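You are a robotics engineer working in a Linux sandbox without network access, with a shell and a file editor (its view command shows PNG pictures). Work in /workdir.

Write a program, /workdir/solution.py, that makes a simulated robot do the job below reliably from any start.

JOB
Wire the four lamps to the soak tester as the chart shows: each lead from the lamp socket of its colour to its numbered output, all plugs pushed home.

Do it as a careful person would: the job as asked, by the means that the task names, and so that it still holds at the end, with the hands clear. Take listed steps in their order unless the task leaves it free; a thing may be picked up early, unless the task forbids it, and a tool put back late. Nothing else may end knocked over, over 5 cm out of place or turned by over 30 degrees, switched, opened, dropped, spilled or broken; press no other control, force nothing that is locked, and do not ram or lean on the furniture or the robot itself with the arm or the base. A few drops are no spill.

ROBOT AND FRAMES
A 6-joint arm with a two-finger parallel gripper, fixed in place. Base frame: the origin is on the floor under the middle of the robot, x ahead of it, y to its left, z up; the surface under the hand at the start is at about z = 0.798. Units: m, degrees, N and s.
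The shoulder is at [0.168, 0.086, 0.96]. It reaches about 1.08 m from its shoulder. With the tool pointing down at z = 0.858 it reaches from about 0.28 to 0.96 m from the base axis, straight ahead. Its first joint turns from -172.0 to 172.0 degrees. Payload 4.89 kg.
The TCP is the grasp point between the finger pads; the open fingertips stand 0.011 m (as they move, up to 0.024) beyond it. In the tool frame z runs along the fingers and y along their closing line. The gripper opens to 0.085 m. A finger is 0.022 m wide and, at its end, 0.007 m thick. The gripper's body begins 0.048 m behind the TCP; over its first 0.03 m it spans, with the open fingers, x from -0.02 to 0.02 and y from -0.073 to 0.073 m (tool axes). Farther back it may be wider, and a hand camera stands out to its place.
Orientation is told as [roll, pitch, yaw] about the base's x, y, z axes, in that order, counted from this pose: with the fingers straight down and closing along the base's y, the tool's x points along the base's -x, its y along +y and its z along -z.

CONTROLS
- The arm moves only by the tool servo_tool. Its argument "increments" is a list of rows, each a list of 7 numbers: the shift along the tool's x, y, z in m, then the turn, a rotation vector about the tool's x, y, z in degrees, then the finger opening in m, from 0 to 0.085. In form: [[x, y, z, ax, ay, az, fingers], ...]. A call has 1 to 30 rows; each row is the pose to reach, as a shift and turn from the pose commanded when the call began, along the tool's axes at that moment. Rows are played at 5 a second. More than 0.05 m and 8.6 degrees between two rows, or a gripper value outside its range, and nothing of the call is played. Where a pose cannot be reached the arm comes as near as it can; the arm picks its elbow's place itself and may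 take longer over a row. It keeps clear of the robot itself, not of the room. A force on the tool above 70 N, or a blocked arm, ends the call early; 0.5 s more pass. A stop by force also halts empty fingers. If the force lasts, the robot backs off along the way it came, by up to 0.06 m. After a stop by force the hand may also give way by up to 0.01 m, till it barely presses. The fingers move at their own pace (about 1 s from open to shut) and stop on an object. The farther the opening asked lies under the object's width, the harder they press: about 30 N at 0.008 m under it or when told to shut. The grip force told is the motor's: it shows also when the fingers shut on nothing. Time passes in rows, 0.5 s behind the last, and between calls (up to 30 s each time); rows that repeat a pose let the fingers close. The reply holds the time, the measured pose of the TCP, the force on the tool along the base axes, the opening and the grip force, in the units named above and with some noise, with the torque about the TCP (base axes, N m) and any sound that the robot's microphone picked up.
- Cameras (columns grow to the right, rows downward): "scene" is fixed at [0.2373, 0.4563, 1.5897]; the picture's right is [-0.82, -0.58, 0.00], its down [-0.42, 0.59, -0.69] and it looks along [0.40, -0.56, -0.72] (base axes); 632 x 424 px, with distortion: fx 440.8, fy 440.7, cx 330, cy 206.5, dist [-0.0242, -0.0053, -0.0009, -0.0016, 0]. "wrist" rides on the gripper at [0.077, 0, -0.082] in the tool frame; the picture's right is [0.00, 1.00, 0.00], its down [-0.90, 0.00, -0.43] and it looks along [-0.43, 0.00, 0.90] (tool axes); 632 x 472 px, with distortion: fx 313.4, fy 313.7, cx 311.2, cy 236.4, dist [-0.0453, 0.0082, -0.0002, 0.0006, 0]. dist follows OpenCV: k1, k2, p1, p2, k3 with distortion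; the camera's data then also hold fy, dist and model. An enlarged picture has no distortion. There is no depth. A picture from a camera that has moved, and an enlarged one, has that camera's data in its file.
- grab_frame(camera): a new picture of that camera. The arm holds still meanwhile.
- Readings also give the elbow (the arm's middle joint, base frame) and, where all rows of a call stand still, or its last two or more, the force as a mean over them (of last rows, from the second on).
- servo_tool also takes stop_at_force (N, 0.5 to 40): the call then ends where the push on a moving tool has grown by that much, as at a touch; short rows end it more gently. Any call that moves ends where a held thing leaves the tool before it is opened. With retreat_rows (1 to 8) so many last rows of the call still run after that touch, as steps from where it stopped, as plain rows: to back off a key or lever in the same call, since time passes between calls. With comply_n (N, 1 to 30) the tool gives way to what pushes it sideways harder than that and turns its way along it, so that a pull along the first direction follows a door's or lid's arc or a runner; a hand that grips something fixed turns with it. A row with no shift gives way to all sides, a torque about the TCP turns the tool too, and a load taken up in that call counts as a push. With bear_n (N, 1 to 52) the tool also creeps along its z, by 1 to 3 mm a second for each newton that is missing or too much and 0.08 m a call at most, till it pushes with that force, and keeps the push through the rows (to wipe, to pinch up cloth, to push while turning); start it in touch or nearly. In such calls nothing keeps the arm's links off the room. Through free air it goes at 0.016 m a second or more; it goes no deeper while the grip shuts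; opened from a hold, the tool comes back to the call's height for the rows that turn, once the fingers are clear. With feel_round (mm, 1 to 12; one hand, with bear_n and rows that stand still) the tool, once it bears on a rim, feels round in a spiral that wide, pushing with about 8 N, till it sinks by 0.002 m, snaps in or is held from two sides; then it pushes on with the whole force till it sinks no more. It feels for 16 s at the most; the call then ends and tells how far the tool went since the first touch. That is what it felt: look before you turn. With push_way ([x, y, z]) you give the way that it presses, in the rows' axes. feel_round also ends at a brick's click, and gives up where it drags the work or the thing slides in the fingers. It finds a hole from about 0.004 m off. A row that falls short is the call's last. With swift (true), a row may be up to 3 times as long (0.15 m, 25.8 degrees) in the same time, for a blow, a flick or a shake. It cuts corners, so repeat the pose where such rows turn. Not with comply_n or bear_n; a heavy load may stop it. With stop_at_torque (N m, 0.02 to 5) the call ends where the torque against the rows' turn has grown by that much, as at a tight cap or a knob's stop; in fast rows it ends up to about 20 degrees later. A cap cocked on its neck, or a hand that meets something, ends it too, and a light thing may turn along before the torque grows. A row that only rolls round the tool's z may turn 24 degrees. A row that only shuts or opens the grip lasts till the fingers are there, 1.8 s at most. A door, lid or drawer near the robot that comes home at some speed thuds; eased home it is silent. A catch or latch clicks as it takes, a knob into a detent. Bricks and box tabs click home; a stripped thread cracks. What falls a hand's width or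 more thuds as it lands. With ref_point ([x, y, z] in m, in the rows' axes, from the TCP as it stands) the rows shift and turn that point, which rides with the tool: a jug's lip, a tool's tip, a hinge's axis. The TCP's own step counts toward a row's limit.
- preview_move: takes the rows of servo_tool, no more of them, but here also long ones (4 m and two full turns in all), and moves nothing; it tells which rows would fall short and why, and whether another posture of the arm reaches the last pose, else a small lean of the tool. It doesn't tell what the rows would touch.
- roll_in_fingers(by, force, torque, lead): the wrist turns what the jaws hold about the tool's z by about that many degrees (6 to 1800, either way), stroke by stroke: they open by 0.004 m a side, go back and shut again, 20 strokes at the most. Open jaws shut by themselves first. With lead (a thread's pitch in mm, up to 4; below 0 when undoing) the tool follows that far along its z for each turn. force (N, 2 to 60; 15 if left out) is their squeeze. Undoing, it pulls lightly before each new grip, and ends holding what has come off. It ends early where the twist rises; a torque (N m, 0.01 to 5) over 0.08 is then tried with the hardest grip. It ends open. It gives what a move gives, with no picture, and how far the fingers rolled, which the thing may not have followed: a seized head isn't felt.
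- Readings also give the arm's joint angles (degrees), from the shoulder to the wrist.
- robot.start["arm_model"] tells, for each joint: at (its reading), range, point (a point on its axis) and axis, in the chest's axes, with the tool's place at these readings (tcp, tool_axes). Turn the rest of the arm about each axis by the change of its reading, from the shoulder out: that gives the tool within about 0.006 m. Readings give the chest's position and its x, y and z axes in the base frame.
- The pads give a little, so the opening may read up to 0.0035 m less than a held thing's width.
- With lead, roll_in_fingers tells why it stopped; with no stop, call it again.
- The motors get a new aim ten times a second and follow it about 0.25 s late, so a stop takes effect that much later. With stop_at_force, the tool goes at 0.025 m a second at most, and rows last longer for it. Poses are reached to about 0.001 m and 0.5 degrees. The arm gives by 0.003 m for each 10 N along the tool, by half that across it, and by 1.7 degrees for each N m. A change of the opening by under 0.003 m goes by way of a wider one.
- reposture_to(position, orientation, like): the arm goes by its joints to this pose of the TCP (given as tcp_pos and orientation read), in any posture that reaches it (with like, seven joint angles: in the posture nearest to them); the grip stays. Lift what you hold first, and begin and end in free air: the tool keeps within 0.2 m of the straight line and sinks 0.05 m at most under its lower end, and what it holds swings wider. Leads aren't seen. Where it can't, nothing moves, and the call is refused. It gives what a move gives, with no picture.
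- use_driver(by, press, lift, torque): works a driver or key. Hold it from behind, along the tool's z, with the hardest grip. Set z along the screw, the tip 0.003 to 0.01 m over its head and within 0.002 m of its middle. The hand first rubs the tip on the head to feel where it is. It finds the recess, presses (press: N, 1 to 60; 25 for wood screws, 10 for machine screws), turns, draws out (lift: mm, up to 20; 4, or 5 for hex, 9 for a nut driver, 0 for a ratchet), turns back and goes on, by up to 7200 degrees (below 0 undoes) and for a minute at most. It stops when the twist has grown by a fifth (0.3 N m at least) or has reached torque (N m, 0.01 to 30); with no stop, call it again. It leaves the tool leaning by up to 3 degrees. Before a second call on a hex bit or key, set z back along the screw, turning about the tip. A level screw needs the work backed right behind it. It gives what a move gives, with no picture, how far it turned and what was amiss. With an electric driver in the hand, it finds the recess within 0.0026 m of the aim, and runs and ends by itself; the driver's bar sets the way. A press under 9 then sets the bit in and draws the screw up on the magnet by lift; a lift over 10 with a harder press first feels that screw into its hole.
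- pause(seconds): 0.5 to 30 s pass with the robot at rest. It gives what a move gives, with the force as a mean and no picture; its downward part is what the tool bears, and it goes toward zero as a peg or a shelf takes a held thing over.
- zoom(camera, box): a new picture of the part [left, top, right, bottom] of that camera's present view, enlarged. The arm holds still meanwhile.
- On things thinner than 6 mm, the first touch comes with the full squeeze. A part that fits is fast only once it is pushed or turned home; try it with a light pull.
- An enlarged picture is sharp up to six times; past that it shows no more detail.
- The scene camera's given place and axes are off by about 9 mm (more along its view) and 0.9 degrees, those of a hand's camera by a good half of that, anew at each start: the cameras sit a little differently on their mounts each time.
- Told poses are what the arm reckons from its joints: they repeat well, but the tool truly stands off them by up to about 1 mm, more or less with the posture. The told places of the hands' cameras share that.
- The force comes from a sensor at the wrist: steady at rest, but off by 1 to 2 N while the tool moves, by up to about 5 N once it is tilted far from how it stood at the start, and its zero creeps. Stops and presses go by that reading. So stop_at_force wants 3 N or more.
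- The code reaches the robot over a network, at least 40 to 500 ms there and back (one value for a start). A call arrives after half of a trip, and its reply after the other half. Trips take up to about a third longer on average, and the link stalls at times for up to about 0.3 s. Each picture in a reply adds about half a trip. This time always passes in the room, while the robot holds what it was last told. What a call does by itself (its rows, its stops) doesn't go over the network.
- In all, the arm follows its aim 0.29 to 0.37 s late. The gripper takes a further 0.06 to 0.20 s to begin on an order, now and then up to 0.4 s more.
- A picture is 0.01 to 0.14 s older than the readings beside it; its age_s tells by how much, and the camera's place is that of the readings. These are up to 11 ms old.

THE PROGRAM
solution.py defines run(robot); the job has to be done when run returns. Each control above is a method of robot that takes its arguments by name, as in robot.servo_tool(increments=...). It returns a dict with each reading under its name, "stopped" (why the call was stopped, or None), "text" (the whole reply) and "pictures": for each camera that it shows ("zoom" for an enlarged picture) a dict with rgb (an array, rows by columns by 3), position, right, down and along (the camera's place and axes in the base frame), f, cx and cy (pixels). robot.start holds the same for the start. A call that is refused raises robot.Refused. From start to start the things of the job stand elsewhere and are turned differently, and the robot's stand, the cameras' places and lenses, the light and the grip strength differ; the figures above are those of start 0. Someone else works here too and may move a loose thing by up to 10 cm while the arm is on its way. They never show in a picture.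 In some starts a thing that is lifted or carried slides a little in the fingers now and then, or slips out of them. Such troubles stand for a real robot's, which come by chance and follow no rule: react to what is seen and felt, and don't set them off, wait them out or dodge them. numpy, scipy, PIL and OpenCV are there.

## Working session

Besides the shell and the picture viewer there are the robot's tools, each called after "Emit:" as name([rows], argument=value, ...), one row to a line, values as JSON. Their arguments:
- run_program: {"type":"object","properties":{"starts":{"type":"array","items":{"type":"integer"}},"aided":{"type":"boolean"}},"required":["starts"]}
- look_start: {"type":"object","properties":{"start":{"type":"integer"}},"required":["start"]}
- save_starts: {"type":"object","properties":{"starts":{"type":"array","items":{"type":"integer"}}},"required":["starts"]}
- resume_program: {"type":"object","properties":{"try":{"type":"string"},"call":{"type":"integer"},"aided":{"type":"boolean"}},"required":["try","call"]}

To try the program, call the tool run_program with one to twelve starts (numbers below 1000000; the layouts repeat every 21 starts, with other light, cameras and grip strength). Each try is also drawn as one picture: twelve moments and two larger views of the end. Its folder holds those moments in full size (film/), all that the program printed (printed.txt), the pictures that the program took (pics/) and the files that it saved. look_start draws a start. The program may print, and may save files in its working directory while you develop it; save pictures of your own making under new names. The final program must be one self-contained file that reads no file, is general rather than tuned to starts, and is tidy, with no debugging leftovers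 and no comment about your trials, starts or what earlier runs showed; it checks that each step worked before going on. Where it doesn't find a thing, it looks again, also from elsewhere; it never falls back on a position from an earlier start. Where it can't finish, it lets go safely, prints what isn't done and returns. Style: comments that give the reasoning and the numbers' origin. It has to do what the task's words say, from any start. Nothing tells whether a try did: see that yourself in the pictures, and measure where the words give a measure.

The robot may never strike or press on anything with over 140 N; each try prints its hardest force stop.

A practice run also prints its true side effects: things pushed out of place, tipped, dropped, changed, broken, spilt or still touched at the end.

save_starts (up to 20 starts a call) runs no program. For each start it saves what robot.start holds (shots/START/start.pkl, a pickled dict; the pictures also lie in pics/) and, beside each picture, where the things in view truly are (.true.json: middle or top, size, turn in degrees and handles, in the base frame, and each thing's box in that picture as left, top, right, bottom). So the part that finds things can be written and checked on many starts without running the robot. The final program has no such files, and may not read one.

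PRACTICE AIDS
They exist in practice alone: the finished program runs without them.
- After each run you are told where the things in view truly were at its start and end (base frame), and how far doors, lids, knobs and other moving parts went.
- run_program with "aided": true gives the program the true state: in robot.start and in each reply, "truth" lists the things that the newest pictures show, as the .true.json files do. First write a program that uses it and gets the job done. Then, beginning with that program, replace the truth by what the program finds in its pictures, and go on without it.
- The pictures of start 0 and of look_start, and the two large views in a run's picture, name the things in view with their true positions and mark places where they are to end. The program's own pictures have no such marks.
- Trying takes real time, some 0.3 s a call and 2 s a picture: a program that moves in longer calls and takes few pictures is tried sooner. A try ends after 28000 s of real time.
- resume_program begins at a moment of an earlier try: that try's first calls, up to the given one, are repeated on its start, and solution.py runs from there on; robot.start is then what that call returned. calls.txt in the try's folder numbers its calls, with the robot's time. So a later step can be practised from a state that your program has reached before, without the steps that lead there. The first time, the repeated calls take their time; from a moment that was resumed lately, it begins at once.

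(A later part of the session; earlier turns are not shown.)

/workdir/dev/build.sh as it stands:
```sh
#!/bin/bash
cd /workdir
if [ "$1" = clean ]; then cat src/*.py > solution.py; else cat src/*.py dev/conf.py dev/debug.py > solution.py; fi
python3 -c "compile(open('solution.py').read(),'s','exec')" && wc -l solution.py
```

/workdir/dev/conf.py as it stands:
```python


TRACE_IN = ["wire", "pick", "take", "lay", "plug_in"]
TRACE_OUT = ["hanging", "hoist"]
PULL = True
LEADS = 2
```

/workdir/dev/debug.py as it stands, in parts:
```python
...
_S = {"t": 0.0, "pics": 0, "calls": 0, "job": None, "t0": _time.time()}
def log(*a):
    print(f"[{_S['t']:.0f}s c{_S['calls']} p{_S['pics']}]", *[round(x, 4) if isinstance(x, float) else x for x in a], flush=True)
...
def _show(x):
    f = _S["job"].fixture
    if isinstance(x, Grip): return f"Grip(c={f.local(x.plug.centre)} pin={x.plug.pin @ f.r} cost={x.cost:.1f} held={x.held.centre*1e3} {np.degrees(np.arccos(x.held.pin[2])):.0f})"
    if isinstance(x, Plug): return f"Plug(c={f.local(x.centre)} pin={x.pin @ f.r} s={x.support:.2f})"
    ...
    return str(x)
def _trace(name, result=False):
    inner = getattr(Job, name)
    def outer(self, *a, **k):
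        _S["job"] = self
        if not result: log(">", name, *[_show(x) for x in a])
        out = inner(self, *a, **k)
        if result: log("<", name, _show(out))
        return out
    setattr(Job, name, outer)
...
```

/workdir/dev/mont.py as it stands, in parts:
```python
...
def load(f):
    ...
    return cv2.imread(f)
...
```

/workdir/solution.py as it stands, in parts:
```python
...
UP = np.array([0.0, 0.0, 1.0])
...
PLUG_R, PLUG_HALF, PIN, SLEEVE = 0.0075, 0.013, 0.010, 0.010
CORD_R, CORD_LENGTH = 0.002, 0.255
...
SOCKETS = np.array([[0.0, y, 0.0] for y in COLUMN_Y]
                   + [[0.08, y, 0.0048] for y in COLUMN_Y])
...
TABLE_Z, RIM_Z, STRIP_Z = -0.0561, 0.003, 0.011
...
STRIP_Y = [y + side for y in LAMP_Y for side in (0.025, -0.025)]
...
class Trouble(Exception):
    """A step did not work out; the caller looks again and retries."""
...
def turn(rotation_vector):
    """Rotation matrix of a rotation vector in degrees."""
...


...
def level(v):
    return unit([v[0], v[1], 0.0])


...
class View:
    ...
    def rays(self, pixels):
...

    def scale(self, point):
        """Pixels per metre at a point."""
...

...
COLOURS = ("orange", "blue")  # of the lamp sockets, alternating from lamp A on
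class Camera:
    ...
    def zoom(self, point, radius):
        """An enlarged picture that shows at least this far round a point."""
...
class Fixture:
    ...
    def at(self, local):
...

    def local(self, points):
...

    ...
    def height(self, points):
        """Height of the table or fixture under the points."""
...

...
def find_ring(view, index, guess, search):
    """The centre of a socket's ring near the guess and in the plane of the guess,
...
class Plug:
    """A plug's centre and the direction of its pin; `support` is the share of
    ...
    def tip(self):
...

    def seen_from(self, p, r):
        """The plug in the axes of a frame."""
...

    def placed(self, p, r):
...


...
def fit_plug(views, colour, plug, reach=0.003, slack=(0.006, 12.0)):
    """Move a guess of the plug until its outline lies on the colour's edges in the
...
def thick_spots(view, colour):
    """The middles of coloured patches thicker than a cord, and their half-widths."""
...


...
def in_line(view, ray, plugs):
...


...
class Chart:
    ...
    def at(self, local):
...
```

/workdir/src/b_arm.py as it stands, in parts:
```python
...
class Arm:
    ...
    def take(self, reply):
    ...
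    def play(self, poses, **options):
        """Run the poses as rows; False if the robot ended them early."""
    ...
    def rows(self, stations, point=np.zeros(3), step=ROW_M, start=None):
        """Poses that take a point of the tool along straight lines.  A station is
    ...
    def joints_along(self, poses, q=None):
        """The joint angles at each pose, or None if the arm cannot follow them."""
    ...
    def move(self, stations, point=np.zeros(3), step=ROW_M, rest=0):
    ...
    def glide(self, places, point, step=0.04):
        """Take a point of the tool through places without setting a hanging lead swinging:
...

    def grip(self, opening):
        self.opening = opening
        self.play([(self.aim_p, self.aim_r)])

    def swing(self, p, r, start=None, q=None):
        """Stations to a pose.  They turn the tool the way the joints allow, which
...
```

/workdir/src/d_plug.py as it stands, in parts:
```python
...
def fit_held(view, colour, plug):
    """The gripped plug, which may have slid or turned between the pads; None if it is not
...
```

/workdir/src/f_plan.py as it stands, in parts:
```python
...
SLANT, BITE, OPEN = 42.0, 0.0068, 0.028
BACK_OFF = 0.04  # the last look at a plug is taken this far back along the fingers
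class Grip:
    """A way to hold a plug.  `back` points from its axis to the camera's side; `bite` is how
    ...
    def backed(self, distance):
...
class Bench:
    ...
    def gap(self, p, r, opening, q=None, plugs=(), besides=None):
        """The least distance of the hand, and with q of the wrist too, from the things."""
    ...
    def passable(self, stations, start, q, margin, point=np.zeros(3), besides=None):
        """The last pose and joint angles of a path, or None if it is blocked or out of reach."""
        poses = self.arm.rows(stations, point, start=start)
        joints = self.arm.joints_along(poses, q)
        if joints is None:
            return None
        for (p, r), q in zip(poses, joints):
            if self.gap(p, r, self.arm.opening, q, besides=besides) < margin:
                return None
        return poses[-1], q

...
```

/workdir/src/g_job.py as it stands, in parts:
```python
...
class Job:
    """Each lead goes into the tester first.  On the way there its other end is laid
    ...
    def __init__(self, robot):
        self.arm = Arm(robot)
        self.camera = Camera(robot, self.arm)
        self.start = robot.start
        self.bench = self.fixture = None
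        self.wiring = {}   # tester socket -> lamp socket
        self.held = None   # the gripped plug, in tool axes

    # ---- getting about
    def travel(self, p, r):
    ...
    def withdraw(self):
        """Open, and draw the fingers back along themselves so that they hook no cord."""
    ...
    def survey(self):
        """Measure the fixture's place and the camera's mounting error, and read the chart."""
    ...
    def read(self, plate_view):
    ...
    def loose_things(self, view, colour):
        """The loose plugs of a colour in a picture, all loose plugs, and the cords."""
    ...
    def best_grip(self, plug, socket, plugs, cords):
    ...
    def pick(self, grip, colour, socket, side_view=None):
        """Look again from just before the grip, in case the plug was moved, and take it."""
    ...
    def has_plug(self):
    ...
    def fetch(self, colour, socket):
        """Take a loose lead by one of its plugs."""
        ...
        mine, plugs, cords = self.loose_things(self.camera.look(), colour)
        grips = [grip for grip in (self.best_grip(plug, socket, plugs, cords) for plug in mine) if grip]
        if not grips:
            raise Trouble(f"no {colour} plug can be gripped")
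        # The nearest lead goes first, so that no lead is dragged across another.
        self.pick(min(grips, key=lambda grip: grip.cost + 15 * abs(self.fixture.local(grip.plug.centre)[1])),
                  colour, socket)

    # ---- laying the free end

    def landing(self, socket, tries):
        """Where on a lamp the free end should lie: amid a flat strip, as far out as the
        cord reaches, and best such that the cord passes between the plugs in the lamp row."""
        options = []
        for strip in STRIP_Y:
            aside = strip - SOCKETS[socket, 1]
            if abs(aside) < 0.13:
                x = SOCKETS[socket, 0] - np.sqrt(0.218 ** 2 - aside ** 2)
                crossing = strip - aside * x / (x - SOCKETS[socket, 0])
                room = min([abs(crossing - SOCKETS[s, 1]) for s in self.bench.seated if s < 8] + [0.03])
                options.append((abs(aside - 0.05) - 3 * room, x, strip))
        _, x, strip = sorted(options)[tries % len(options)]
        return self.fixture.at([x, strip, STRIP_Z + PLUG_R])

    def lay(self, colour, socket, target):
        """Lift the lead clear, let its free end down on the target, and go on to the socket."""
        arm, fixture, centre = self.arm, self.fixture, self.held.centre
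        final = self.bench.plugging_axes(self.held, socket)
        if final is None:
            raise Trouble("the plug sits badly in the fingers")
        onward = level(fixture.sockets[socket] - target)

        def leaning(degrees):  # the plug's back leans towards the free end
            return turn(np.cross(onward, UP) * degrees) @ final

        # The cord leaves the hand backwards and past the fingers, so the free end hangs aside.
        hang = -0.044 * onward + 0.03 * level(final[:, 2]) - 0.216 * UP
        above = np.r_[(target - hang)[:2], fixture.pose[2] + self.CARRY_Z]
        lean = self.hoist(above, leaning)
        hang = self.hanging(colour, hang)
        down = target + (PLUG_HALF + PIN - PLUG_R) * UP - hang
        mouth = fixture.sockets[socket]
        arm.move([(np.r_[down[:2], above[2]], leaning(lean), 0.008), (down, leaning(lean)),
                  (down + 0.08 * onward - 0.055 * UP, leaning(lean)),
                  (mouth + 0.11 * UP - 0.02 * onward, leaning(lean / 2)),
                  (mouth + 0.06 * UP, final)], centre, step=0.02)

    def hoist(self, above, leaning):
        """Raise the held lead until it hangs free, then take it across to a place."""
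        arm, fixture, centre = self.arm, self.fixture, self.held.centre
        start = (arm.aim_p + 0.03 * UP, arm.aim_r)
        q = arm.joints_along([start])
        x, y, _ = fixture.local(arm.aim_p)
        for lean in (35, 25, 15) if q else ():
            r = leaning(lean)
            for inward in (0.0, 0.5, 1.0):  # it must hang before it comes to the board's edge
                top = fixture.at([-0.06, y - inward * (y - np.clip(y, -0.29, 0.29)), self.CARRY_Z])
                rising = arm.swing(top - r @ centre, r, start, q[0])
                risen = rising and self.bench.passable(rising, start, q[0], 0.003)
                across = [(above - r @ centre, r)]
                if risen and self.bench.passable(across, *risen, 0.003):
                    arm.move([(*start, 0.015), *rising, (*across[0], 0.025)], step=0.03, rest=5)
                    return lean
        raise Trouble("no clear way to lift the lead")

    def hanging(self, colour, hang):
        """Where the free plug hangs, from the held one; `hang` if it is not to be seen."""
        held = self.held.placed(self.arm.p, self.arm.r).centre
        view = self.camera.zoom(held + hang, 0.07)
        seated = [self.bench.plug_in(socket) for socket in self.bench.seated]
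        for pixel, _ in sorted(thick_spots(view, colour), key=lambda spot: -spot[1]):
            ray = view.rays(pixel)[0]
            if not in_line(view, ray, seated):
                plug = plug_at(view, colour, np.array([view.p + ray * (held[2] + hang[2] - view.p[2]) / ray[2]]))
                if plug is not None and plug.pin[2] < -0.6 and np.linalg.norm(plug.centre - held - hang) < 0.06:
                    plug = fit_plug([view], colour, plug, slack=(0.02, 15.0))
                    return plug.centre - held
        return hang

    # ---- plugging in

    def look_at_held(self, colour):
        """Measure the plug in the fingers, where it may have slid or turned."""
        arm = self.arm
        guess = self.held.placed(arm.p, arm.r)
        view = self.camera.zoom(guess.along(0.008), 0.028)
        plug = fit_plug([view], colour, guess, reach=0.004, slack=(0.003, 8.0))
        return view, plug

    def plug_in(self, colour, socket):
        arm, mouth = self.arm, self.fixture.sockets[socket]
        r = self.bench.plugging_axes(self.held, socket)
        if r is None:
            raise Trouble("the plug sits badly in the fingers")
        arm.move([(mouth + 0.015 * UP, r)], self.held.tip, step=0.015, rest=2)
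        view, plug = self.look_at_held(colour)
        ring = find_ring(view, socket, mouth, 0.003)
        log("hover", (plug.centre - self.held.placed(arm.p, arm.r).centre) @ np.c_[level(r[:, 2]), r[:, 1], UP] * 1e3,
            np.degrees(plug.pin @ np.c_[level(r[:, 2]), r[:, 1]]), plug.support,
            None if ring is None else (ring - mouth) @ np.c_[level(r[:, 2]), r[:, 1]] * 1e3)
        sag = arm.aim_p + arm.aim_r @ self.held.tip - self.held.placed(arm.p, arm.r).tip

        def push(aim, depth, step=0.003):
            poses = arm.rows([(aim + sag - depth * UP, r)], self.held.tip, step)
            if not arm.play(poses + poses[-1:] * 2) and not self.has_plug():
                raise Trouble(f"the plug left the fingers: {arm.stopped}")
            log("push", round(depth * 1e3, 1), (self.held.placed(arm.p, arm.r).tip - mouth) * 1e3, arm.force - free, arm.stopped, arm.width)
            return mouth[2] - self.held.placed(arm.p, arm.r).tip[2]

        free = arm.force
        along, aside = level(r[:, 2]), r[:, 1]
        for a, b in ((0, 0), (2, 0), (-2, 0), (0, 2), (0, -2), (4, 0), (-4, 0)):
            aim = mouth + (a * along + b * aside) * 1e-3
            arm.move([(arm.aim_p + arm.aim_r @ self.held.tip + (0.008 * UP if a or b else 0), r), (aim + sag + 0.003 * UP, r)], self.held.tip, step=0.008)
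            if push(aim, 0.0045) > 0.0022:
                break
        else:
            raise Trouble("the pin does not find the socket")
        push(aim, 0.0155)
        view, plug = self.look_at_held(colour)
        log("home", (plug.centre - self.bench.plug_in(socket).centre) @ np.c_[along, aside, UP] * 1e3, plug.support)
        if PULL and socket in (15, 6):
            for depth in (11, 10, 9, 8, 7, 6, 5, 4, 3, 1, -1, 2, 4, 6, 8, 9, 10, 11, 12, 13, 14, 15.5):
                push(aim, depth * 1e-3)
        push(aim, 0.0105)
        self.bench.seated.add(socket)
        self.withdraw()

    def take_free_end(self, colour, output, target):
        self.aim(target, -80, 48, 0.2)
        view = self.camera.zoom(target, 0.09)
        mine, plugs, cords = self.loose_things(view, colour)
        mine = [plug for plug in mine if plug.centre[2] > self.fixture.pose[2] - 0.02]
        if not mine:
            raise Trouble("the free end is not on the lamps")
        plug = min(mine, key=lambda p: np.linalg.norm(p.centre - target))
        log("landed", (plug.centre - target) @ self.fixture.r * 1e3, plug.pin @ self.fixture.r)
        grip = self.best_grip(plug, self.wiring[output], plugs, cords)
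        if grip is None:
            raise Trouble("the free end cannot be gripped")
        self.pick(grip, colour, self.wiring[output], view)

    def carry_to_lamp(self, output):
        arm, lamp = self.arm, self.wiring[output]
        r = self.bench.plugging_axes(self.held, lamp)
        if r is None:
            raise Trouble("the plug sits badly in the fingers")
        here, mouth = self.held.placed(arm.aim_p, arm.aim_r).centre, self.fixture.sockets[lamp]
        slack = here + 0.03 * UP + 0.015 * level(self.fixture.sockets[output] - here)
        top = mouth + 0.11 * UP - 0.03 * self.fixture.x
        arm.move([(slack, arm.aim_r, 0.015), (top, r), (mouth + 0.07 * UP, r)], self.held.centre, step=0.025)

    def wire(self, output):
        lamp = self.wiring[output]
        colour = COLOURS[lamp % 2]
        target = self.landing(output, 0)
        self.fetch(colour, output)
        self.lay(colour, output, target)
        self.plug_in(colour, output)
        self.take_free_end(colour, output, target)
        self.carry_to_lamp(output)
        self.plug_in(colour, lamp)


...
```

```bash
cd /workdir && python3 - <<'EOF'
s=open('src/g_job.py').read()
head=s[:s.index("    # ---- laying the free end")]
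tail='''    # ---- laying the free end

    def landing(self, socket, tries):
        """Where the free end is let down: amid the flat strip of a lamp, in line with the
        socket.  Later tries vary the place, so that they do not end the same way."""
        x, aside = ((-0.12, 0.0), (-0.105, 0.0), (-0.11, 0.05), (-0.11, -0.05), (-0.135, 0.0))[tries % 5]
        strip = min(STRIP_Y, key=lambda y: abs(y - SOCKETS[socket, 1] - aside))
        return self.fixture.at([x, strip, STRIP_Z])

    def lay(self, colour, socket, target):
        """Lift the lead clear, let its free end down on the target, and go on to the socket."""
        arm, fixture, centre = self.arm, self.fixture, self.held.centre
        final = self.plugging_axes(socket)
        heading = level(final[:, 2])

        def leaning(degrees):
            return turn(np.cross(UP, heading) * degrees) @ final

        # With the plug's back leaning 30 degrees, the cord falls clear of the hand, and the
        # free plug hangs in the camera's view, about this far from the held one.
        r, hang = leaning(30), 0.058 * heading - 0.21 * UP
        self.hoist(np.r_[(target - hang)[:2], fixture.pose[2] + self.CARRY_Z], r)
        arm.rest(9.0)  # the swing takes about 8 s to die away
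        hang = self.hanging(colour, hang)
        down = target + (PLUG_HALF + PIN - 0.003) * UP - hang
        arm.glide([np.r_[down[:2], down[2] + 0.02], down], centre, step=0.012)
        # The hand then circles down about the standing plug, which tips over after it.
        tipped = target + 0.11 * fixture.x + 0.2 * UP + 0.5 * (down - target) * [1, 1, 0]
        mouth = fixture.sockets[socket]
        arm.move([(tipped, r), (mouth + 0.12 * UP - 0.02 * fixture.x, leaning(15)), (mouth + 0.06 * UP, final)],
                 centre, step=0.02)

    def hoist(self, above, r):
        """Raise the held lead until it hangs free, then take it across to a place."""
        arm, fixture, centre = self.arm, self.fixture, self.held.centre
        start = (arm.aim_p + 0.03 * UP, arm.aim_r)
        q = arm.joints_along([start])
        y = fixture.local(arm.aim_p)[1]
        for inward in (0.0, 0.5, 1.0) if q else ():  # it must hang before it comes to the board's edge
            top = fixture.at([-0.09, y - inward * (y - np.clip(y, -0.29, 0.29)), self.CARRY_Z])
            rising = arm.swing(top - r @ centre, r, start, q[0])
            risen = rising and self.bench.passable(rising, start, q[0], 0.003, besides=self.gripped_at)
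            if risen and self.bench.passable([(above - r @ centre, r)], *risen, 0.003):
                arm.move([(*start, 0.015), *rising], step=0.03)
                return arm.glide([above], centre)
        raise Trouble("no clear way to lift the lead")

    def hanging(self, colour, hang):
        """Where the free plug hangs, from the held one; `hang` if it is not to be seen."""
        held = self.held.placed(self.arm.p, self.arm.r).centre
        view = self.camera.zoom(held + hang, 0.06)
        seated = [self.bench.plug_in(socket) for socket in self.bench.seated]
        for pixel, half_width in sorted(thick_spots(view, colour), key=lambda spot: -spot[1]):
            ray = view.rays(pixel)[0]
            guess = view.p + ray * (held[2] + hang[2] - view.p[2]) / ray[2]
            if (0.7 < half_width / (PLUG_R * view.scale(guess)) < 1.3 and not in_line(view, ray, seated)
                    and np.linalg.norm(guess - held - hang) < 0.05):
                plug = fit_plug([view], colour, Plug(guess, -UP), reach=0.005, slack=(0.004, 5.0))
                return (plug.centre if plug.support > 0.6 else guess) - held
        return hang

    # ---- plugging in

    def plugging_axes(self, socket):
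        r = self.bench.plugging_axes(self.held, socket)
        if r is None:
            raise Trouble("the plug sits badly in the fingers")
        return r

    def line_up(self, colour, socket):
        """Hover over the socket and measure the plug in the fingers.  Gives the socket's
        place, corrected sideways by the same picture, and the tool axes."""
        arm, mouth = self.arm, self.fixture.sockets[socket]
        for _ in range(3):
            r = self.plugging_axes(socket)
            arm.move([(mouth + 0.015 * UP, r)], self.held.tip, step=0.015, rest=2)
            view = self.camera.zoom(mouth + 0.022 * UP, 0.04)
            seen = fit_held(view, colour, self.held.placed(arm.p, arm.r)) if self.has_plug() else None
            if seen is None:
                raise Trouble("the plug is no longer between the pads")
            seen, across = seen.seen_from(arm.p, arm.r), np.cross([0, 1, 0], self.held.pin)
            depth, tilt = (seen.tip - self.held.tip) @ across, np.degrees(np.arcsin(seen.pin @ across))
            slide = (seen.tip - self.held.tip) @ self.held.pin
            log("held: slide %.1f depth %.1f y %.1f tilt %.1f" % (slide * 1e3, depth * 1e3, seen.centre[1] * 1e3, tilt))  # DEV
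            if abs(depth) < 0.0015 and abs(tilt) < 4:  # within the picture's doubt
                self.held = Plug(seen.centre - across * ((seen.centre - self.held.centre) @ across), self.held.pin)
                break
            self.held = Plug(seen.centre, seen.pin * [1, 0, 1])
        ring = find_ring(view, socket, mouth, 0.004)
        log("ring", None if ring is None else (ring - mouth) @ np.c_[level(r[:, 2]), r[:, 1]] * 1e3)  # DEV
        if ring is None:  # then the fingers' middle is the better guide
            self.held = Plug(self.held.centre * [1, 0, 1], self.held.pin)
            return mouth, r
        return mouth + r[:, 1] * ((ring - mouth) @ r[:, 1]), r

    def push(self, mouth, r, depth):
        """Aim the pin this deep into a socket; gives the depth reached.  The arm yields by
        about 0.45 mm for each newton, so the aim sets the force."""
        arm = self.arm
        poses = arm.rows([(mouth - depth * UP, r)], self.held.tip, 0.003)
        if not arm.play(poses + poses[-1:] * 2) and not self.has_plug():
            raise Trouble(f"the plug left the fingers: {arm.stopped}")
        log("push", round(depth * 1e3, 1), (self.held.placed(arm.p, arm.r).tip - mouth) @ np.c_[level(r[:, 2]), r[:, 1], UP] * 1e3, arm.force)  # DEV
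        return mouth[2] - self.held.placed(arm.p, arm.r).tip[2]

    def plug_in(self, colour, socket):
        arm = self.arm
        mouth, r = self.line_up(colour, socket)
        # The picture tells least along the fingers' heading, so the pin tries that way first.
        for ahead, aside in ((0, 0), (2.5, 0), (-2.5, 0), (0, 2.5), (0, -2.5), (5, 0), (-5, 0),
                             (2.5, 2.5), (-2.5, -2.5), (2.5, -2.5), (-2.5, 2.5)):
            aim = mouth + (ahead * level(r[:, 2]) + aside * r[:, 1]) * 1e-3
            lifted = np.r_[(arm.aim_p + arm.aim_r @ self.held.tip)[:2], mouth[2] + 0.003]
            arm.move([(lifted, r), (aim + 0.003 * UP, r)], self.held.tip, step=0.008)
            if self.push(aim, r, 0.0045) > 0.0022:
                break
        else:
            raise Trouble("the pin does not find the socket")
        # The plug snaps home under about 12 N.
        for depth in (0.0155, 0.019):
            self.push(aim, r, depth)
            if any("snap" in sound for sound in arm.heard):
                break
        else:
            raise Trouble("the plug does not snap home")
        self.push(aim, r, PIN + 0.0005)
        self.bench.seated.add(socket)
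        self.withdraw()

    def unplug(self, socket):
        """Take hold of a seated plug and pull it out."""
        arm, plug = self.arm, self.bench.plug_in(socket)
        for slant in (SLANT, 36, 30):
            r = self.bench.plugging_axes(Grip(plug, self.fixture.x, slant).held, socket)
            if r is not None:
                break
        else:
            raise Trouble("there is no room to pull the plug")
        grip = Grip(plug, -level(r[:, 2]), slant)
        arm.opening = grip.opening
        self.travel(*grip.backed(BACK_OFF))
        arm.move([(*grip.backed(0.02), 0.02)], rest=1)
        self.take(grip)
        self.bench.seated.discard(socket)
        arm.play(arm.rows([(arm.aim_p + 0.025 * UP, arm.aim_r)], step=0.005))
        if not self.has_plug():
            raise Trouble("the plug slipped from the fingers")

    # ---- the second end

    def take_free_end(self, colour, anchor, socket):
        """Pick up the loose end of the lead in socket `anchor`; False if it cannot be had."""
        place = self.fixture.at([-0.085, SOCKETS[anchor, 1], STRIP_Z])
        for heading, slant, distance, radius in ((-110, 48, 0.2, 0.08), (-30, 20, 0.3, 0.16)):
            self.aim(place, heading, slant, distance)
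            view = self.camera.zoom(place, radius)
            mine, plugs, cords = self.loose_things(view, colour)
            log("free end", [_show(p) for p in mine], truth_of(colour))  # DEV
            mine = [plug for plug in mine if self.fixture.height(plug.centre) > self.fixture.pose[2] + TABLE_Z
                    and np.linalg.norm(plug.centre - self.fixture.sockets[anchor]) < CORD_LENGTH + 0.03]
            if mine:
                grip = self.best_grip(min(mine, key=lambda p: np.linalg.norm(p.centre - place)), socket, plugs, cords)
                if grip is not None:
                    self.pick(grip, colour, socket, view)
                    return True
        return False

    def carry_to(self, socket, anchor):
        """Take the second end to its socket, over the arches of the leads already there."""
        arm, r = self.arm, self.plugging_axes(socket)
        here, mouth = self.held.placed(arm.aim_p, arm.aim_r).centre, self.fixture.sockets[socket]
        slack = here + 0.03 * UP + 0.015 * level(self.fixture.sockets[anchor] - here)
        top = mouth + 0.11 * UP - 0.03 * level(r[:, 2])
        arm.move([(slack, arm.aim_r, 0.015), (top, r), (mouth + 0.07 * UP, r)], self.held.centre, step=0.025)

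    def set_down(self):
        """Lay the held plug flat on the nearest lamp, to be gripped afresh, and let go."""
        arm, fixture = self.arm, self.fixture
        here = self.held.placed(arm.aim_p, arm.aim_r).centre
        strip = min(STRIP_Y, key=lambda y: abs(y - fixture.local(here)[1]))
        place = fixture.at([-0.09, strip, STRIP_Z + PLUG_R + 0.003])
        pin, back = fixture.heading(150), np.cross([0, -1, 0], self.held.pin)
        r = np.c_[pin, UP, np.cross(pin, UP)] @ np.array([self.held.pin, -back, np.cross(self.held.pin, -back)])
        place = place + UP * max(0.0, 0.003 - self.bench.gap(place - r @ self.held.centre, r, OPEN))
        high = np.r_[here[:2], max(here[2] + 0.03, fixture.pose[2] + 0.09)]
        arm.move([(high, arm.aim_r), (place + 0.09 * UP, r), (place, r)], self.held.centre, step=0.025, rest=1)
        self.withdraw()

    def recover(self):
        """After a mishap, get the hand empty and clear."""
        self.arm.rest(0.5)
        if self.held is not None and self.has_plug():
            self.set_down()
        else:
            self.withdraw()

    def wire(self, output):
        """Connect one output to its lamp socket, from whatever state its lead is in."""
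        lamp, seated = self.wiring[output], self.bench.seated
        colour, layings, misses = COLOURS[lamp % 2], 0, 0
        for _ in range(10):
            try:
                anchor, socket = (lamp, output) if lamp in seated else (output, lamp)
                if socket in seated:
                    return
                if anchor not in seated:
                    self.fetch(colour, output)
                elif misses < 2 and self.take_free_end(colour, anchor, socket):
                    self.carry_to(socket, anchor)
                    self.plug_in(colour, socket)
                    continue
                else:
                    self.unplug(anchor)
                layings, misses = layings + 1, 0
                self.lay(colour, output, self.landing(output, layings - 1))
                self.plug_in(colour, output)
            except Trouble as trouble:
                print(f"Output {output - 7}: {trouble}; trying again.")
                misses += 1
                self.recover()


def run(robot):
    job = Job(robot)
    job.survey()
    for output in sorted(job.wiring, reverse=True)[:LEADS]:
        job.wire(output)
        job.aim(job.fixture.sockets[output] - 0.04 * job.fixture.x, -20, 35, 0.33)  # DEV
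        job.camera.zoom(job.fixture.sockets[output] - 0.04 * job.fixture.x + 0.05 * UP, 0.15)  # DEV
'''
head=head.replace("        self.held = None   # the gripped plug, in tool axes\n","        self.held = None   # the gripped plug, in tool axes\n")
tail=tail.replace(", besides=self.gripped_at)",")")
open('src/g_job.py','w').write(head+tail)
s=open('src/b_arm.py').read()
s=s.replace('''    def grip(self, opening):''','''    def rest(self, seconds):
        self.take(self.robot.pause(seconds=seconds))

    def grip(self, opening):''')
open('src/b_arm.py','w').write(s)
s=open('src/f_plan.py').read()
s=s.replace('''            if self.gap(p, r, self.arm.opening, q, besides=besides) < margin:''','''            if self.gap(p, r, self.arm.opening, q, besides=besides) < margin:''')
open('src/f_plan.py','w').write(s)
s=open('dev/debug.py').read()
s=s.replace('''def _trace(name''','''def truth_of(colour):
    f = _S["job"].fixture; out = []
    for t in _S["reply"].get("truth", []):
        c = f.local(t["centre"]) if "centre" in t else None
        if colour + " plug" in t["name"] and abs(c[1]) < 0.26 and np.linalg.norm(SOCKETS + [0, 0, 0.013] - c, axis=1).min() > 0.008:
            out.append(f"TRUE c={c} yaw={(t['yaw'] - 90 - f.pose[3]) % 360:.0f} tilt={t['tilt']}")
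    return out
def _trace(name''')
open('dev/debug.py','w').write(s)
open('dev/conf.py','w').write('''

TRACE_IN = ["wire", "pick", "take", "lay", "plug_in", "unplug", "set_down"]
TRACE_OUT = ["hanging"]
LEADS = 8
''')
open('dev/build.sh','w').write('''#!/bin/bash
cd /workdir
if [ "$1" = clean ]; then cat src/*.py | grep -v '# DEV$' > solution.py; else cat src/*.py dev/conf.py $1 dev/debug.py > solution.py; fi
python3 -c "compile(open('solution.py').read(),'s','exec')" && wc -l solution.py
''')
EOF
dev/build.sh; python3 -c "
import json,glob
d=json.load(open(glob.glob('/workdir/shots/0/pics/*scene*.true.json')[0])); print(json.dumps(d)[:900])"
```

```text
1497 solution.py
{"time_s": 0.0, "things": [{"name": "orange test lead", "centre": [0.624, 0.036, 0.743], "corners": [[0.749, 0.029, 0.747], [0.749, 0.029, 0.747], [0.498, 0.027, 0.747], [0.498, 0.027, 0.747]], "top_z": 0.747, "box": [261, 261, 345, 314]}, {"name": "orange plug", "centre": [0.477, 0.023, 0.747], "size": [0.015, 0.015, 0.046], "yaw": -79.0, "tilt": 90, "foot_top_z": [0.739, 0.756], "box": [345, 312, 365, 323]}, {"name": "orange plug", "centre": [0.77, 0.027, 0.747], "size": [0.015, 0.015, 0.046], "yaw": -95.0, "tilt": 90, "foot_top_z": [0.739, 0.756], "box": [248, 251, 261, 263]}, {"name": "blue test lead", "centre": [0.605, -0.558, 0.743], "corners": [[0.731, -0.563, 0.747], [0.731, -0.563, 0.747], [0.479, -0.552, 0.747], [0.479, -0.552, 0.747]], "top_z": 0.747, "box": [404, 151, 460, 174]}, {"name": "blue plug", "centre": [0.458, -0.551, 0.747], "size": [0.015, 0.015, 0.046], "yaw": -93
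```

Emit:
run_program(starts=[0,1,4,6], aided=true)

```text
start 0: the program ran to its end; ended at 1253 s after 566 calls; force stops 0; side effects: none; picture: runs/013_start0/film.png
truly, at the start (base frame, m): orange test lead middle [0.624, 0.036, 0.743]; orange plug middle [0.477, 0.023, 0.747], turned -79.0 degrees; orange plug middle [0.77, 0.027, 0.747], turned -95.0 degrees; blue test lead middle [0.605, -0.558, 0.743]; blue plug middle [0.458, -0.551, 0.747], turned -93.0 degrees; orange test lead middle [0.532, 0.064, 0.743]; orange plug middle [0.388, 0.059, 0.747], turned -87.0 degrees; orange plug middle [0.676, 0.067, 0.747], turned -89.0 degrees; blue test lead middle [0.663, -0.628, 0.743]; blue plug middle [0.52, -0.609, 0.747], turned -97.0 degrees; blue plug middle [0.806, -0.644, 0.747], turned -95.0 degrees; orange test lead middle [0.54, 0.122, 0.743]; orange plug middle [0.394, 0.115, 0.747], turned -88.0 degrees; orange plug middle [0.687, 0.127, 0.747], turned -88.0 degrees; blue test lead middle [0.571, -0.627, 0.745]; blue plug middle [0.426, -0.644, 0.747], turned -88.0 degrees
truly, at the end (base frame, m): orange test lead middle [0.641, -0.473, 0.844]; orange plug middle [0.675, -0.47, 0.813], turned -141.0 degrees; orange plug middle [0.595, -0.41, 0.808], turned 178.0 degrees; blue test lead middle [0.631, -0.417, 0.855]; blue plug middle [0.675, -0.41, 0.813], turned -152.0 degrees; blue plug middle [0.594, -0.35, 0.808], turned 124.0 degrees; orange test lead middle [0.652, -0.288, 0.87]; orange plug middle [0.675, -0.23, 0.813], turned -157.0 degrees; orange plug middle [0.595, -0.29, 0.808], turned 163.0 degrees; blue test lead middle [0.629, -0.292, 0.833]; blue plug middle [0.594, -0.229, 0.809], turned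 -88.0 degrees; blue plug middle [0.675, -0.29, 0.813], turned 29.0 degrees; orange test lead middle [0.629, -0.136, 0.849]; orange plug middle [0.675, -0.17, 0.813], turned -143.0 degrees; orange plug middle [0.595, -0.05, 0.808], turned 115.0 degrees; blue test lead middle [0.656, -0.426, 0.872]
6] > plug_in orange 2
[1115s c501 p107] held: slide -1.1 depth -1.0 y 1.0 tilt -4.6
[1117s c503 p108] held: slide 0.1 depth 0.4 y 1.2 tilt 0.6
[1117s c503 p108] ring [-0.121  0.104]
[1120s c505 p108] push 4.5 [ 0.268  0.215 -3.072] [-2.49  3.08  3.64]
[1122s c506 p108] SOUND heard: snap
[1122s c506 p108] push 15.5 [-0.034  0.171 -9.613] [-3.3   3.73 13.01]
[1124s c507 p108] push 10.5 [-0.131  0.134 -9.577] [-1.87  2.94  1.97]
[1130s c511 p109] > wire 8
[1134s c513 p110] > pick Grip(c=[ 0.122 -0.443 -0.049] pin=[0.999 0.043 0.   ] cost=0.0 held=[-2.788  0.    22.658] 42) blue 8
[1141s c516 p111] > take Grip(c=[ 0.123 -0.444 -0.049] pin=[0.998 0.055 0.   ] cost=0.0 held=[-2.788  0.    22.658] 42)
[1145s c518 p111] > lay blue 8 [ 0.475 -0.054  0.805]
[1165s c522 p112] < hanging [ 0.021 -0.054 -0.21 ]
[1174s c524 p112] > plug_in blue 8
[1176s c526 p113] held: slide -0.4 depth 1.3 y -0.2 tilt 1.7
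[1176s c526 p113] ring [ 0.209 -0.119]
[1180s c528 p113] push 4.5 [ 0.782  0.152 -2.823] [1.7  1.07 6.89]
[1182s c529 p113] SOUND heard: snap
[1182s c529 p113] push 15.5 [ 0.876 -0.062 -9.794] [-1.36  1.15 16.13]
[1183s c530 p113] push 10.5 [ 0.837 -0.011 -9.823] [ 2.44 -0.48  5.21]
[1190s c534 p114] free end ['Plug(c=[-0.121  0.208  0.018] pin=[-0.79   0.613  0.   ] s=1.00)'] []
[1190s c534 p114] > pick Grip(c=[-0.121  0.208  0.018] pin=[-0.79   0.613  0.   ] cost=0.0 held=[-2.788  0.    22.658] 42) blue 1 .
[1196s c537 p115] > take Grip(c=[-0.122  0.209  0.018] pin=[-0.849  0.528  0.   ] cost=0.0 held=[-2.788 -0.    22.658] 42)
[1204s c540 p115] > plug_in blue 1
Output 1: the plug is no longer between the pads; trying again.
[1208s c543 p116] > set_down
[1220s c548 p117] free end ['Plug(c=[-0.092  0.145  0.018] pin=[-0.672  0.74   0.   ] s=0.70)'] []
[1220s c548 p117] > pick Grip(c=[-0.092  0.145  0.018] pin=[-0.672  0.74   0.   ] cost=0.0 held=[-2.788  0.    22.658] 42) blue 1 .
[1227s c551 p118] > take Grip(c=[-0.092  0.15   0.018] pin=[-0.791  0.612  0.   ] cost=0.0 held=[-2.788  0.    22.658] 42)
[1235s c554 p118] > plug_in blue 1
[1237s c556 p119] held: slide -2.8 depth 0.6 y 1.3 tilt -11.0
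[1239s c558 p120] held: slide 0.3 depth 0.3 y 1.3 tilt 0.7
[1239s c558 p120] ring [-0.384  0.137]
[1242s c560 p120] push 4.5 [-0.563  0.127 -2.849] [-3.32  3.34  4.26]
[1244s c561 p120] SOUND heard: snap
[1244s c561 p120] push 15.5 [-0.898  0.28  -8.777] [-7.59  4.03 15.8 ]
[1246s c562 p120] push 10.5 [-0.932  0.293 -8.765] [-6.69  4.29  4.81]
[1252s c566 p121] END real 1913

start 1: the program ran to its end; ended at 1335 s after 613 calls; force stops 0; side effects: none; picture: runs/013_start1/film.png
truly, at the start (base frame, m): orange test lead middle [0.6, 0.188, 0.743]; orange plug middle [0.453, 0.196, 0.747], turned -93.0 degrees; orange plug middle [0.746, 0.179, 0.747], turned -93.0 degrees; blue test lead middle [0.58, -0.406, 0.743]; blue plug middle [0.434, -0.402, 0.747], turned -91.0 degrees; blue plug middle [0.727, -0.408, 0.747], turned -91.0 degrees; orange test lead middle [0.716, 0.26, 0.743]; orange plug middle [0.573, 0.251, 0.747], turned -88.0 degrees; orange plug middle [0.859, 0.271, 0.747], turned -87.0 degrees; blue test lead middle [0.713, -0.445, 0.743]; blue plug middle [0.57, -0.443, 0.748], turned -93.0 degrees; blue plug middle [0.857, -0.436, 0.748], turned -84.0 degrees; orange test lead middle [0.624, 0.305, 0.744]; orange plug middle [0.49, 0.365, 0.747], turned -114.0 degrees; orange plug middle [0.755, 0.238, 0.748], turned -118.0 degrees; blue test lead middle [0.637, -0.472, 0.743]
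truly, at the end (base frame, m): orange test lead middle [0.682, -0.318, 0.833]; orange plug middle [0.725, -0.32, 0.813], turned -141.0 degrees; orange plug middle [0.644, -0.259, 0.809], turned 134.0 degrees; blue test lead middle [0.681, -0.263, 0.833]; blue plug middle [0.725, -0.259, 0.814], turned -152.0 degrees; blue plug middle [0.645, -0.199, 0.809], turned 128.0 degrees; orange test lead middle [0.673, 0.014, 0.848]; orange plug middle [0.725, -0.02, 0.813], turned -155.0 degrees; orange plug middle [0.645, 0.1, 0.808], turned 115.0 degrees; blue test lead middle [0.708, -0.277, 0.872]; blue plug middle [0.646, -0.32, 0.809], turned -50.0 degrees; blue plug middle [0.725, -0.2, 0.813], turned 40.0 degrees; orange test lead middle [0.711, -0.121, 0.863]; orange plug middle [0.645, -0.14, 0.808], turned -4.0 degrees; orange plug middle [0.725, -0.079, 0.814], turned 23.0 degrees; blue test lead middle [0.686, -0.142, 0.845]
208s c551 p108] SOUND heard: snap
[1208s c551 p108] push 15.5 [ 0.668  0.003 -9.534] [-1.71 -0.89 18.28]
[1210s c552 p108] push 10.5 [ 0.696  0.022 -9.528] [ 2.24 -2.47  7.22]
[1216s c556 p109] free end ['Plug(c=[-0.036  0.146  0.021] pin=[-0.929  0.308 -0.205] s=0.62)'] []
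[1216s c556 p109] > pick Grip(c=[-0.036  0.146  0.021] pin=[-0.929  0.308 -0.205] cost=0.0 held=[-2.788  0.    22.658] 42) orange 2 .
[1223s c559 p110] > take Grip(c=[-0.037  0.141  0.017] pin=[-0.921  0.346 -0.18 ] cost=0.0 held=[-2.788  0.    22.658] 42)
[1231s c562 p110] > plug_in orange 2
[1232s c564 p111] held: slide -0.2 depth -0.3 y 0.2 tilt 0.9
[1232s c564 p111] ring [1.137 0.01 ]
[1236s c566 p111] push 4.5 [ 0.144 -0.043 -3.144] [-0.66  1.13  5.02]
[1238s c567 p111] SOUND heard: snap
[1238s c567 p111] push 15.5 [ 0.473  0.118 -9.991] [-1.44  1.68 15.99]
[1240s c568 p111] push 10.5 [ 0.445  0.156 -9.944] [-0.53  0.96  4.93]
[1245s c572 p112] > wire 8
[1250s c574 p113] > pick Grip(c=[ 0.215 -0.41  -0.049] pin=[1.    0.016 0.   ] cost=0.0 held=[-2.788 -0.    22.658] 42) blue 8
[1256s c577 p114] > take Grip(c=[ 0.215 -0.41  -0.049] pin=[1.    0.011 0.   ] cost=0.0 held=[-2.788 -0.    22.658] 42)
[1260s c579 p114] > lay blue 8 [0.524 0.095 0.806]
[1280s c583 p115] < hanging [ 0.01  -0.06  -0.213]
[1289s c585 p115] > plug_in blue 8
[1290s c587 p116] held: slide -0.6 depth 1.2 y -0.1 tilt -0.9
[1290s c587 p116] ring [1.187 0.862]
[1294s c589 p116] push 4.5 [ 0.921 -0.035 -2.783] [ 0.02 -1.36  6.9 ]
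[1296s c590 p116] SOUND heard: snap
[1296s c590 p116] push 15.5 [ 1.061  0.116 -9.121] [-0.09 -2.91 17.09]
[1298s c591 p116] push 10.5 [ 0.986  0.073 -9.151] [ 1.57 -2.63  9.24]
[1304s c595 p117] free end ['Plug(c=[-0.109  0.199  0.018] pin=[-0.764  0.645  0.   ] s=0.82)'] []
[1304s c595 p117] > pick Grip(c=[-0.109  0.199  0.018] pin=[-0.764  0.645  0.   ] cost=0.0 held=[-2.788  0.    22.658] 42) blue 1 .
[1310s c598 p118] > take Grip(c=[-0.109  0.201  0.019] pin=[-0.809  0.587 -0.038] cost=0.0 held=[-2.788  0.    22.658] 42)
[1318s c601 p118] > plug_in blue 1
[1320s c603 p119] held: slide -0.9 depth -1.6 y 0.5 tilt -4.6
[1322s c605 p120] held: slide 0.8 depth 0.6 y -0.3 tilt 2.0
[1322s c605 p120] ring [ 1.536 -0.167]
[1325s c607 p120] push 4.5 [ 1.116 -0.723 -3.245] [3.08 0.66 5.94]
[1327s c608 p120] SOUND heard: snap
[1327s c608 p120] push 15.5 [ 1.185 -0.563 -9.831] [ 2.73  0.99 13.19]
[1329s c609 p120] push 10.5 [ 1.15  -0.536 -9.771] [ 1.62 -1.22  3.86]
[1334s c613 p121] END real 1967

start 4: the program ran to its end; ended at 1765 s after 792 calls; force stops 0; side effects: none; picture: runs/013_start4/film.png
truly, at the start (base frame, m): orange test lead middle [0.49, 0.128, 0.743]; orange plug middle [0.343, 0.128, 0.747], turned -89.0 degrees; orange plug middle [0.637, 0.13, 0.747], turned -87.0 degrees; blue test lead middle [0.578, -0.465, 0.743]; blue plug middle [0.432, -0.478, 0.747], turned -85.0 degrees; blue plug middle [0.725, -0.451, 0.747], turned -85.0 degrees; orange test lead middle [0.606, 0.139, 0.743]; orange plug middle [0.463, 0.151, 0.747], turned -94.0 degrees; orange plug middle [0.749, 0.127, 0.747], turned -95.0 degrees; blue test lead middle [0.495, -0.488, 0.743]; blue plug middle [0.352, -0.496, 0.747], turned -86.0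 degrees; blue plug middle [0.639, -0.478, 0.747], turned -86.0 degrees; orange test lead middle [0.551, 0.193, 0.743]; orange plug middle [0.405, 0.213, 0.747], turned -98.0 degrees; orange plug middle [0.696, 0.172, 0.747], turned -98.0 degrees; blue test lead middle [0.55, -0.555, 0.743]
truly, at the end (base frame, m): orange test lead middle [0.504, -0.239, 0.801]; orange plug middle [0.46, -0.259, 0.815], turned -149.0 degrees; blue test lead middle [0.61, -0.326, 0.875]; blue plug middle [0.626, -0.251, 0.814], turned -150.0 degrees; blue plug middle [0.546, -0.37, 0.809], turned 148.0 degrees; orange test lead middle [0.585, -0.375, 0.848]; orange plug middle [0.625, -0.37, 0.813], turned -158.0 degrees; orange plug middle [0.545, -0.31, 0.808], turned 155.0 degrees; blue test lead middle [0.585, -0.319, 0.831]; blue plug middle [0.625, -0.31, 0.813], turned -150.0 degrees; blue plug middle [0.544, -0.25, 0.809], turned 120.0 degrees; orange test lead middle [0.551, 0.197, 0.743]; orange plug middle [0.405, 0.214, 0.748], turned -98.0 degrees; orange plug middle [0.696, 0.173, 0.748], turned -104.0 degrees; blue test lead middle [0.593, -0.196, 0.85]; blue plug middle [0.545, -0.129, 0.809], turned -78.0 degrees

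[1616s c723 p155] > pick Grip(c=[-0.003  0.181  0.007] pin=[-0.21   0.978  0.   ] cost=2.2 held=[-2.788  0.    22.658] 42) blue 1 .
[1623s c726 p156] > take Grip(c=[-0.005  0.181  0.008] pin=[-0.483  0.847 -0.224] cost=0.0 held=[-2.788 -0.    22.658] 42)
[1631s c729 p156] > plug_in blue 1
[1633s c731 p157] held: slide -0.4 depth 1.4 y 0.2 tilt 11.8
Output 1: the plug sits badly in the fingers; trying again.
[1635s c732 p157] > set_down
[1646s c737 p158] free end ['Plug(c=[-0.086  0.166  0.024] pin=[-0.783  0.603  0.154] s=0.66)'] []
[1646s c737 p158] > pick Grip(c=[-0.086  0.166  0.024] pin=[-0.783  0.603  0.154] cost=0.0 held=[-2.788 -0.    22.658] 42) blue 1 .
[1656s c742 p160] > take Grip(c=[-0.089  0.157  0.014] pin=[-0.881  0.44  -0.171] cost=2.8 held=[-5.76  -0.    25.335] 42)
[1663s c745 p160] > plug_in blue 1
[1665s c747 p161] held: slide -2.1 depth 5.8 y 0.4 tilt 8.9
Output 1: the plug sits badly in the fingers; trying again.
[1667s c748 p161] > set_down
[1675s c751 p161] > unplug 8
[1680s c753 p161] > take Grip(c=[0.08  0.21  0.018] pin=[ 0.  0. -1.] cost=0.0 held=[-2.788 -0.    22.658] 42)
[1686s c756 p161] SOUND heard: pop
[1686s c756 p161] > lay blue 8 [0.439 0.045 0.806]
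[1703s c760 p162] < hanging [ 0.026 -0.06  -0.222]
[1712s c762 p162] > plug_in blue 8
[1714s c764 p163] held: slide -0.2 depth -0.7 y 0.4 tilt -1.2
[1714s c764 p163] ring [0.767 0.875]
[1718s c766 p163] push 4.5 [ 0.16   0.061 -3.362] [-1.45  0.59  4.55]
[1720s c767 p163] SOUND heard: snap
[1720s c767 p163] push 15.5 [ 0.469  0.288 -9.703] [-3.04 -0.69 16.45]
[1722s c768 p163] push 10.5 [ 0.431  0.3   -9.731] [-0.95 -0.26  4.56]
[1728s c772 p164] free end [] []
[1732s c774 p165] free end ['Plug(c=[-0.022  0.176  0.018] pin=[-0.55   0.773 -0.316] s=0.69)'] []
[1732s c774 p165] > pick Grip(c=[-0.022  0.176  0.018] pin=[-0.55   0.773 -0.316] cost=0.0 held=[-2.788  0.    22.658] 42) blue 1 .
[1738s c777 p166] > take Grip(c=[-0.016  0.173  0.009] pin=[-0.564  0.825 -0.03 ] cost=0.0 held=[-2.788 -0.    22.658] 42)
[1746s c780 p166] > plug_in blue 1
[1748s c782 p167] held: slide 0.1 depth -2.3 y 0.4 tilt 1.0
[1750s c784 p168] held: slide -0.1 depth 0.0 y 0.0 tilt 0.0
[1750s c784 p168] ring [0.603 0.504]
[1754s c786 p168] push 4.5 [ 0.628 -0.577 -3.91 ] [-1.78 -0.69  2.27]
[1757s c787 p168] SOUND heard: snap
[1757s c787 p168] push 15.5 [ 1.388 -0.509 -9.963] [-2.29  0.19 13.65]
[1758s c788 p168] push 10.5 [  1.256  -0.438 -10.01 ] [-0.76  0.05  2.62]
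[1764s c792 p169] END real 2341

start 6: the program crashed; ended at 531 s after 256 calls; force stops 1, the hardest at 70 N; side effects: sk blue lead1 is still touched; sk blue lead2 is still touched; picture: runs/013_start6/film.png
truly, at the start (base frame, m): orange test lead middle [0.665, 0.234, 0.743]; orange plug middle [0.518, 0.23, 0.747], turned -89.0 degrees; orange plug middle [0.812, 0.237, 0.747], turned -89.0 degrees; blue test lead middle [0.676, -0.365, 0.743]; blue plug middle [0.53, -0.365, 0.747], turned -90.0 degrees; blue plug middle [0.823, -0.363, 0.747], turned -90.0 degrees; orange test lead middle [0.757, 0.269, 0.743]; orange plug middle [0.617, 0.3, 0.747], turned -102.0 degrees; orange plug middle [0.897, 0.238, 0.747], turned -103.0 degrees; blue test lead middle [0.692, -0.401, 0.743]; blue plug middle [0.548, -0.403, 0.747], turned -89.0 degrees; blue plug middle [0.836, -0.397, 0.747], turned -89.0 degrees; orange test lead middle [0.662, 0.312, 0.743]; orange plug middle [0.516, 0.319, 0.747], turned -93.0 degrees; orange plug middle [0.809, 0.303, 0.747], turned -93.0 degrees; blue test lead middle [0.742, -0.466, 0.743]
truly, at the end (base frame, m): orange plug middle [0.775, -0.27, 0.813], turned -145.0 degrees; orange plug middle [0.695, -0.21, 0.808], turned 133.0 degrees; blue test lead middle [0.734, -0.218, 0.855]; blue plug middle [0.775, -0.21, 0.814], turned -152.0 degrees; blue plug middle [0.695, -0.15, 0.808], turned 118.0 degrees; orange test lead middle [0.757, 0.269, 0.743]; orange plug middle [0.617, 0.3, 0.747], turned -102.0 degrees; orange plug middle [0.897, 0.238, 0.747], turned -103.0 degrees; blue test lead middle [0.756, -0.233, 0.869]; orange test lead middle [0.662, 0.312, 0.743]; orange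 plug middle [0.516, 0.319, 0.747], turned -93.0 degrees; orange plug middle [0.809, 0.303, 0.747], turned -93.0 degrees; blue test lead middle [0.707, -0.092, 0.823]; blue plug middle [0.606, -0.026, 0.82], turned -29.0 degrees; blue plug middle [0.776, -0.09, 0.814], turned 27.0 degrees; orange test lead middle [0.676, 0.407, 0.743]
] > pick Grip(c=[-0.079 -0.029  0.018] pin=[-0.412  0.551 -0.726] cost=0.0 held=[-2.788  0.    22.658] 42) blue 3 .
[509s c243 p54] > take Grip(c=[-0.075 -0.023  0.018] pin=[-0.527  0.85   0.   ] cost=0.0 held=[-2.788 -0.    22.658] 42)
[516s c246 p54] > plug_in blue 3
[518s c248 p55] held: slide 1.9 depth -12.0 y -0.5 tilt -24.4
[520s c250 p56] held: slide -7.3 depth 5.2 y 0.8 tilt -7.9
Output 5: the plug is no longer between the pads; trying again.
[523s c253 p57] > set_down
[531s c256 p57] STOP stopped in row 2: the force on the tool passed its limit at 70 N (the readings are from after the stop); the commanded pose is now the measured one
[531s c256 p57] END real 795
Traceback (most recent call last):
  File "solution.py", line 1418, in wire
    self.plug_in(colour, socket)
    ~~~~~~~~~~~~^^^^^^^^^^^^^^^^
  File "solution.py", line 1482, in outer
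    out = inner(self, *a, **k)
  File "solution.py", line 1316, in plug_in
    mouth, r = self.line_up(colour, socket)
               ~~~~~~~~~~~~^^^^^^^^^^^^^^^^
  File "solution.py", line 1288, in line_up
    raise Trouble("the plug is no longer between the pads")
<run_path>.Trouble: the plug is no longer between the pads

During handling of the above exception, another exception occurred:

Traceback (most recent call last):
  File "solution.py", line 1496, in run
    try: _run(_Robot(robot))
         ~~~~^^^^^^^^^^^^^^^
  File "solution.py", line 1435, in run
    job.wire(output)
    ~~~~~~~~^^^^^^^^
  File "solution.py", line 1482, in outer
    out = inner(self, *a, **k)
  File "solution.py", line 1428, in wire
    self.recover()
    ~~~~~~~~~~~~^^
  File "solution.py", line 1401, in recover
    self.set_down()
    ~~~~~~~~~~~~~^^
  File "solution.py", line 1482, in outer
    out = inner(self, *a, **k)
  File "solution.py", line 1395, in set_down
    self.withdraw()
    ~~~~~~~~~~~~~^^
  File "solution.py", line 1075, in withdraw
    return arm.move(stations, step=0.025)
           ~~~~~~~~^^^^^^^^^^^^^^^^^^^^^^
  File "solution.py", line 251, in move
    raise Trouble(f"a move ended early: {self.stopped}")
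<run_path>.Trouble: a move ended early: stopped in row 2: the force on the tool passed its limit at 70 N (the readings are from after the stop); the commanded pose is now the measured one
```

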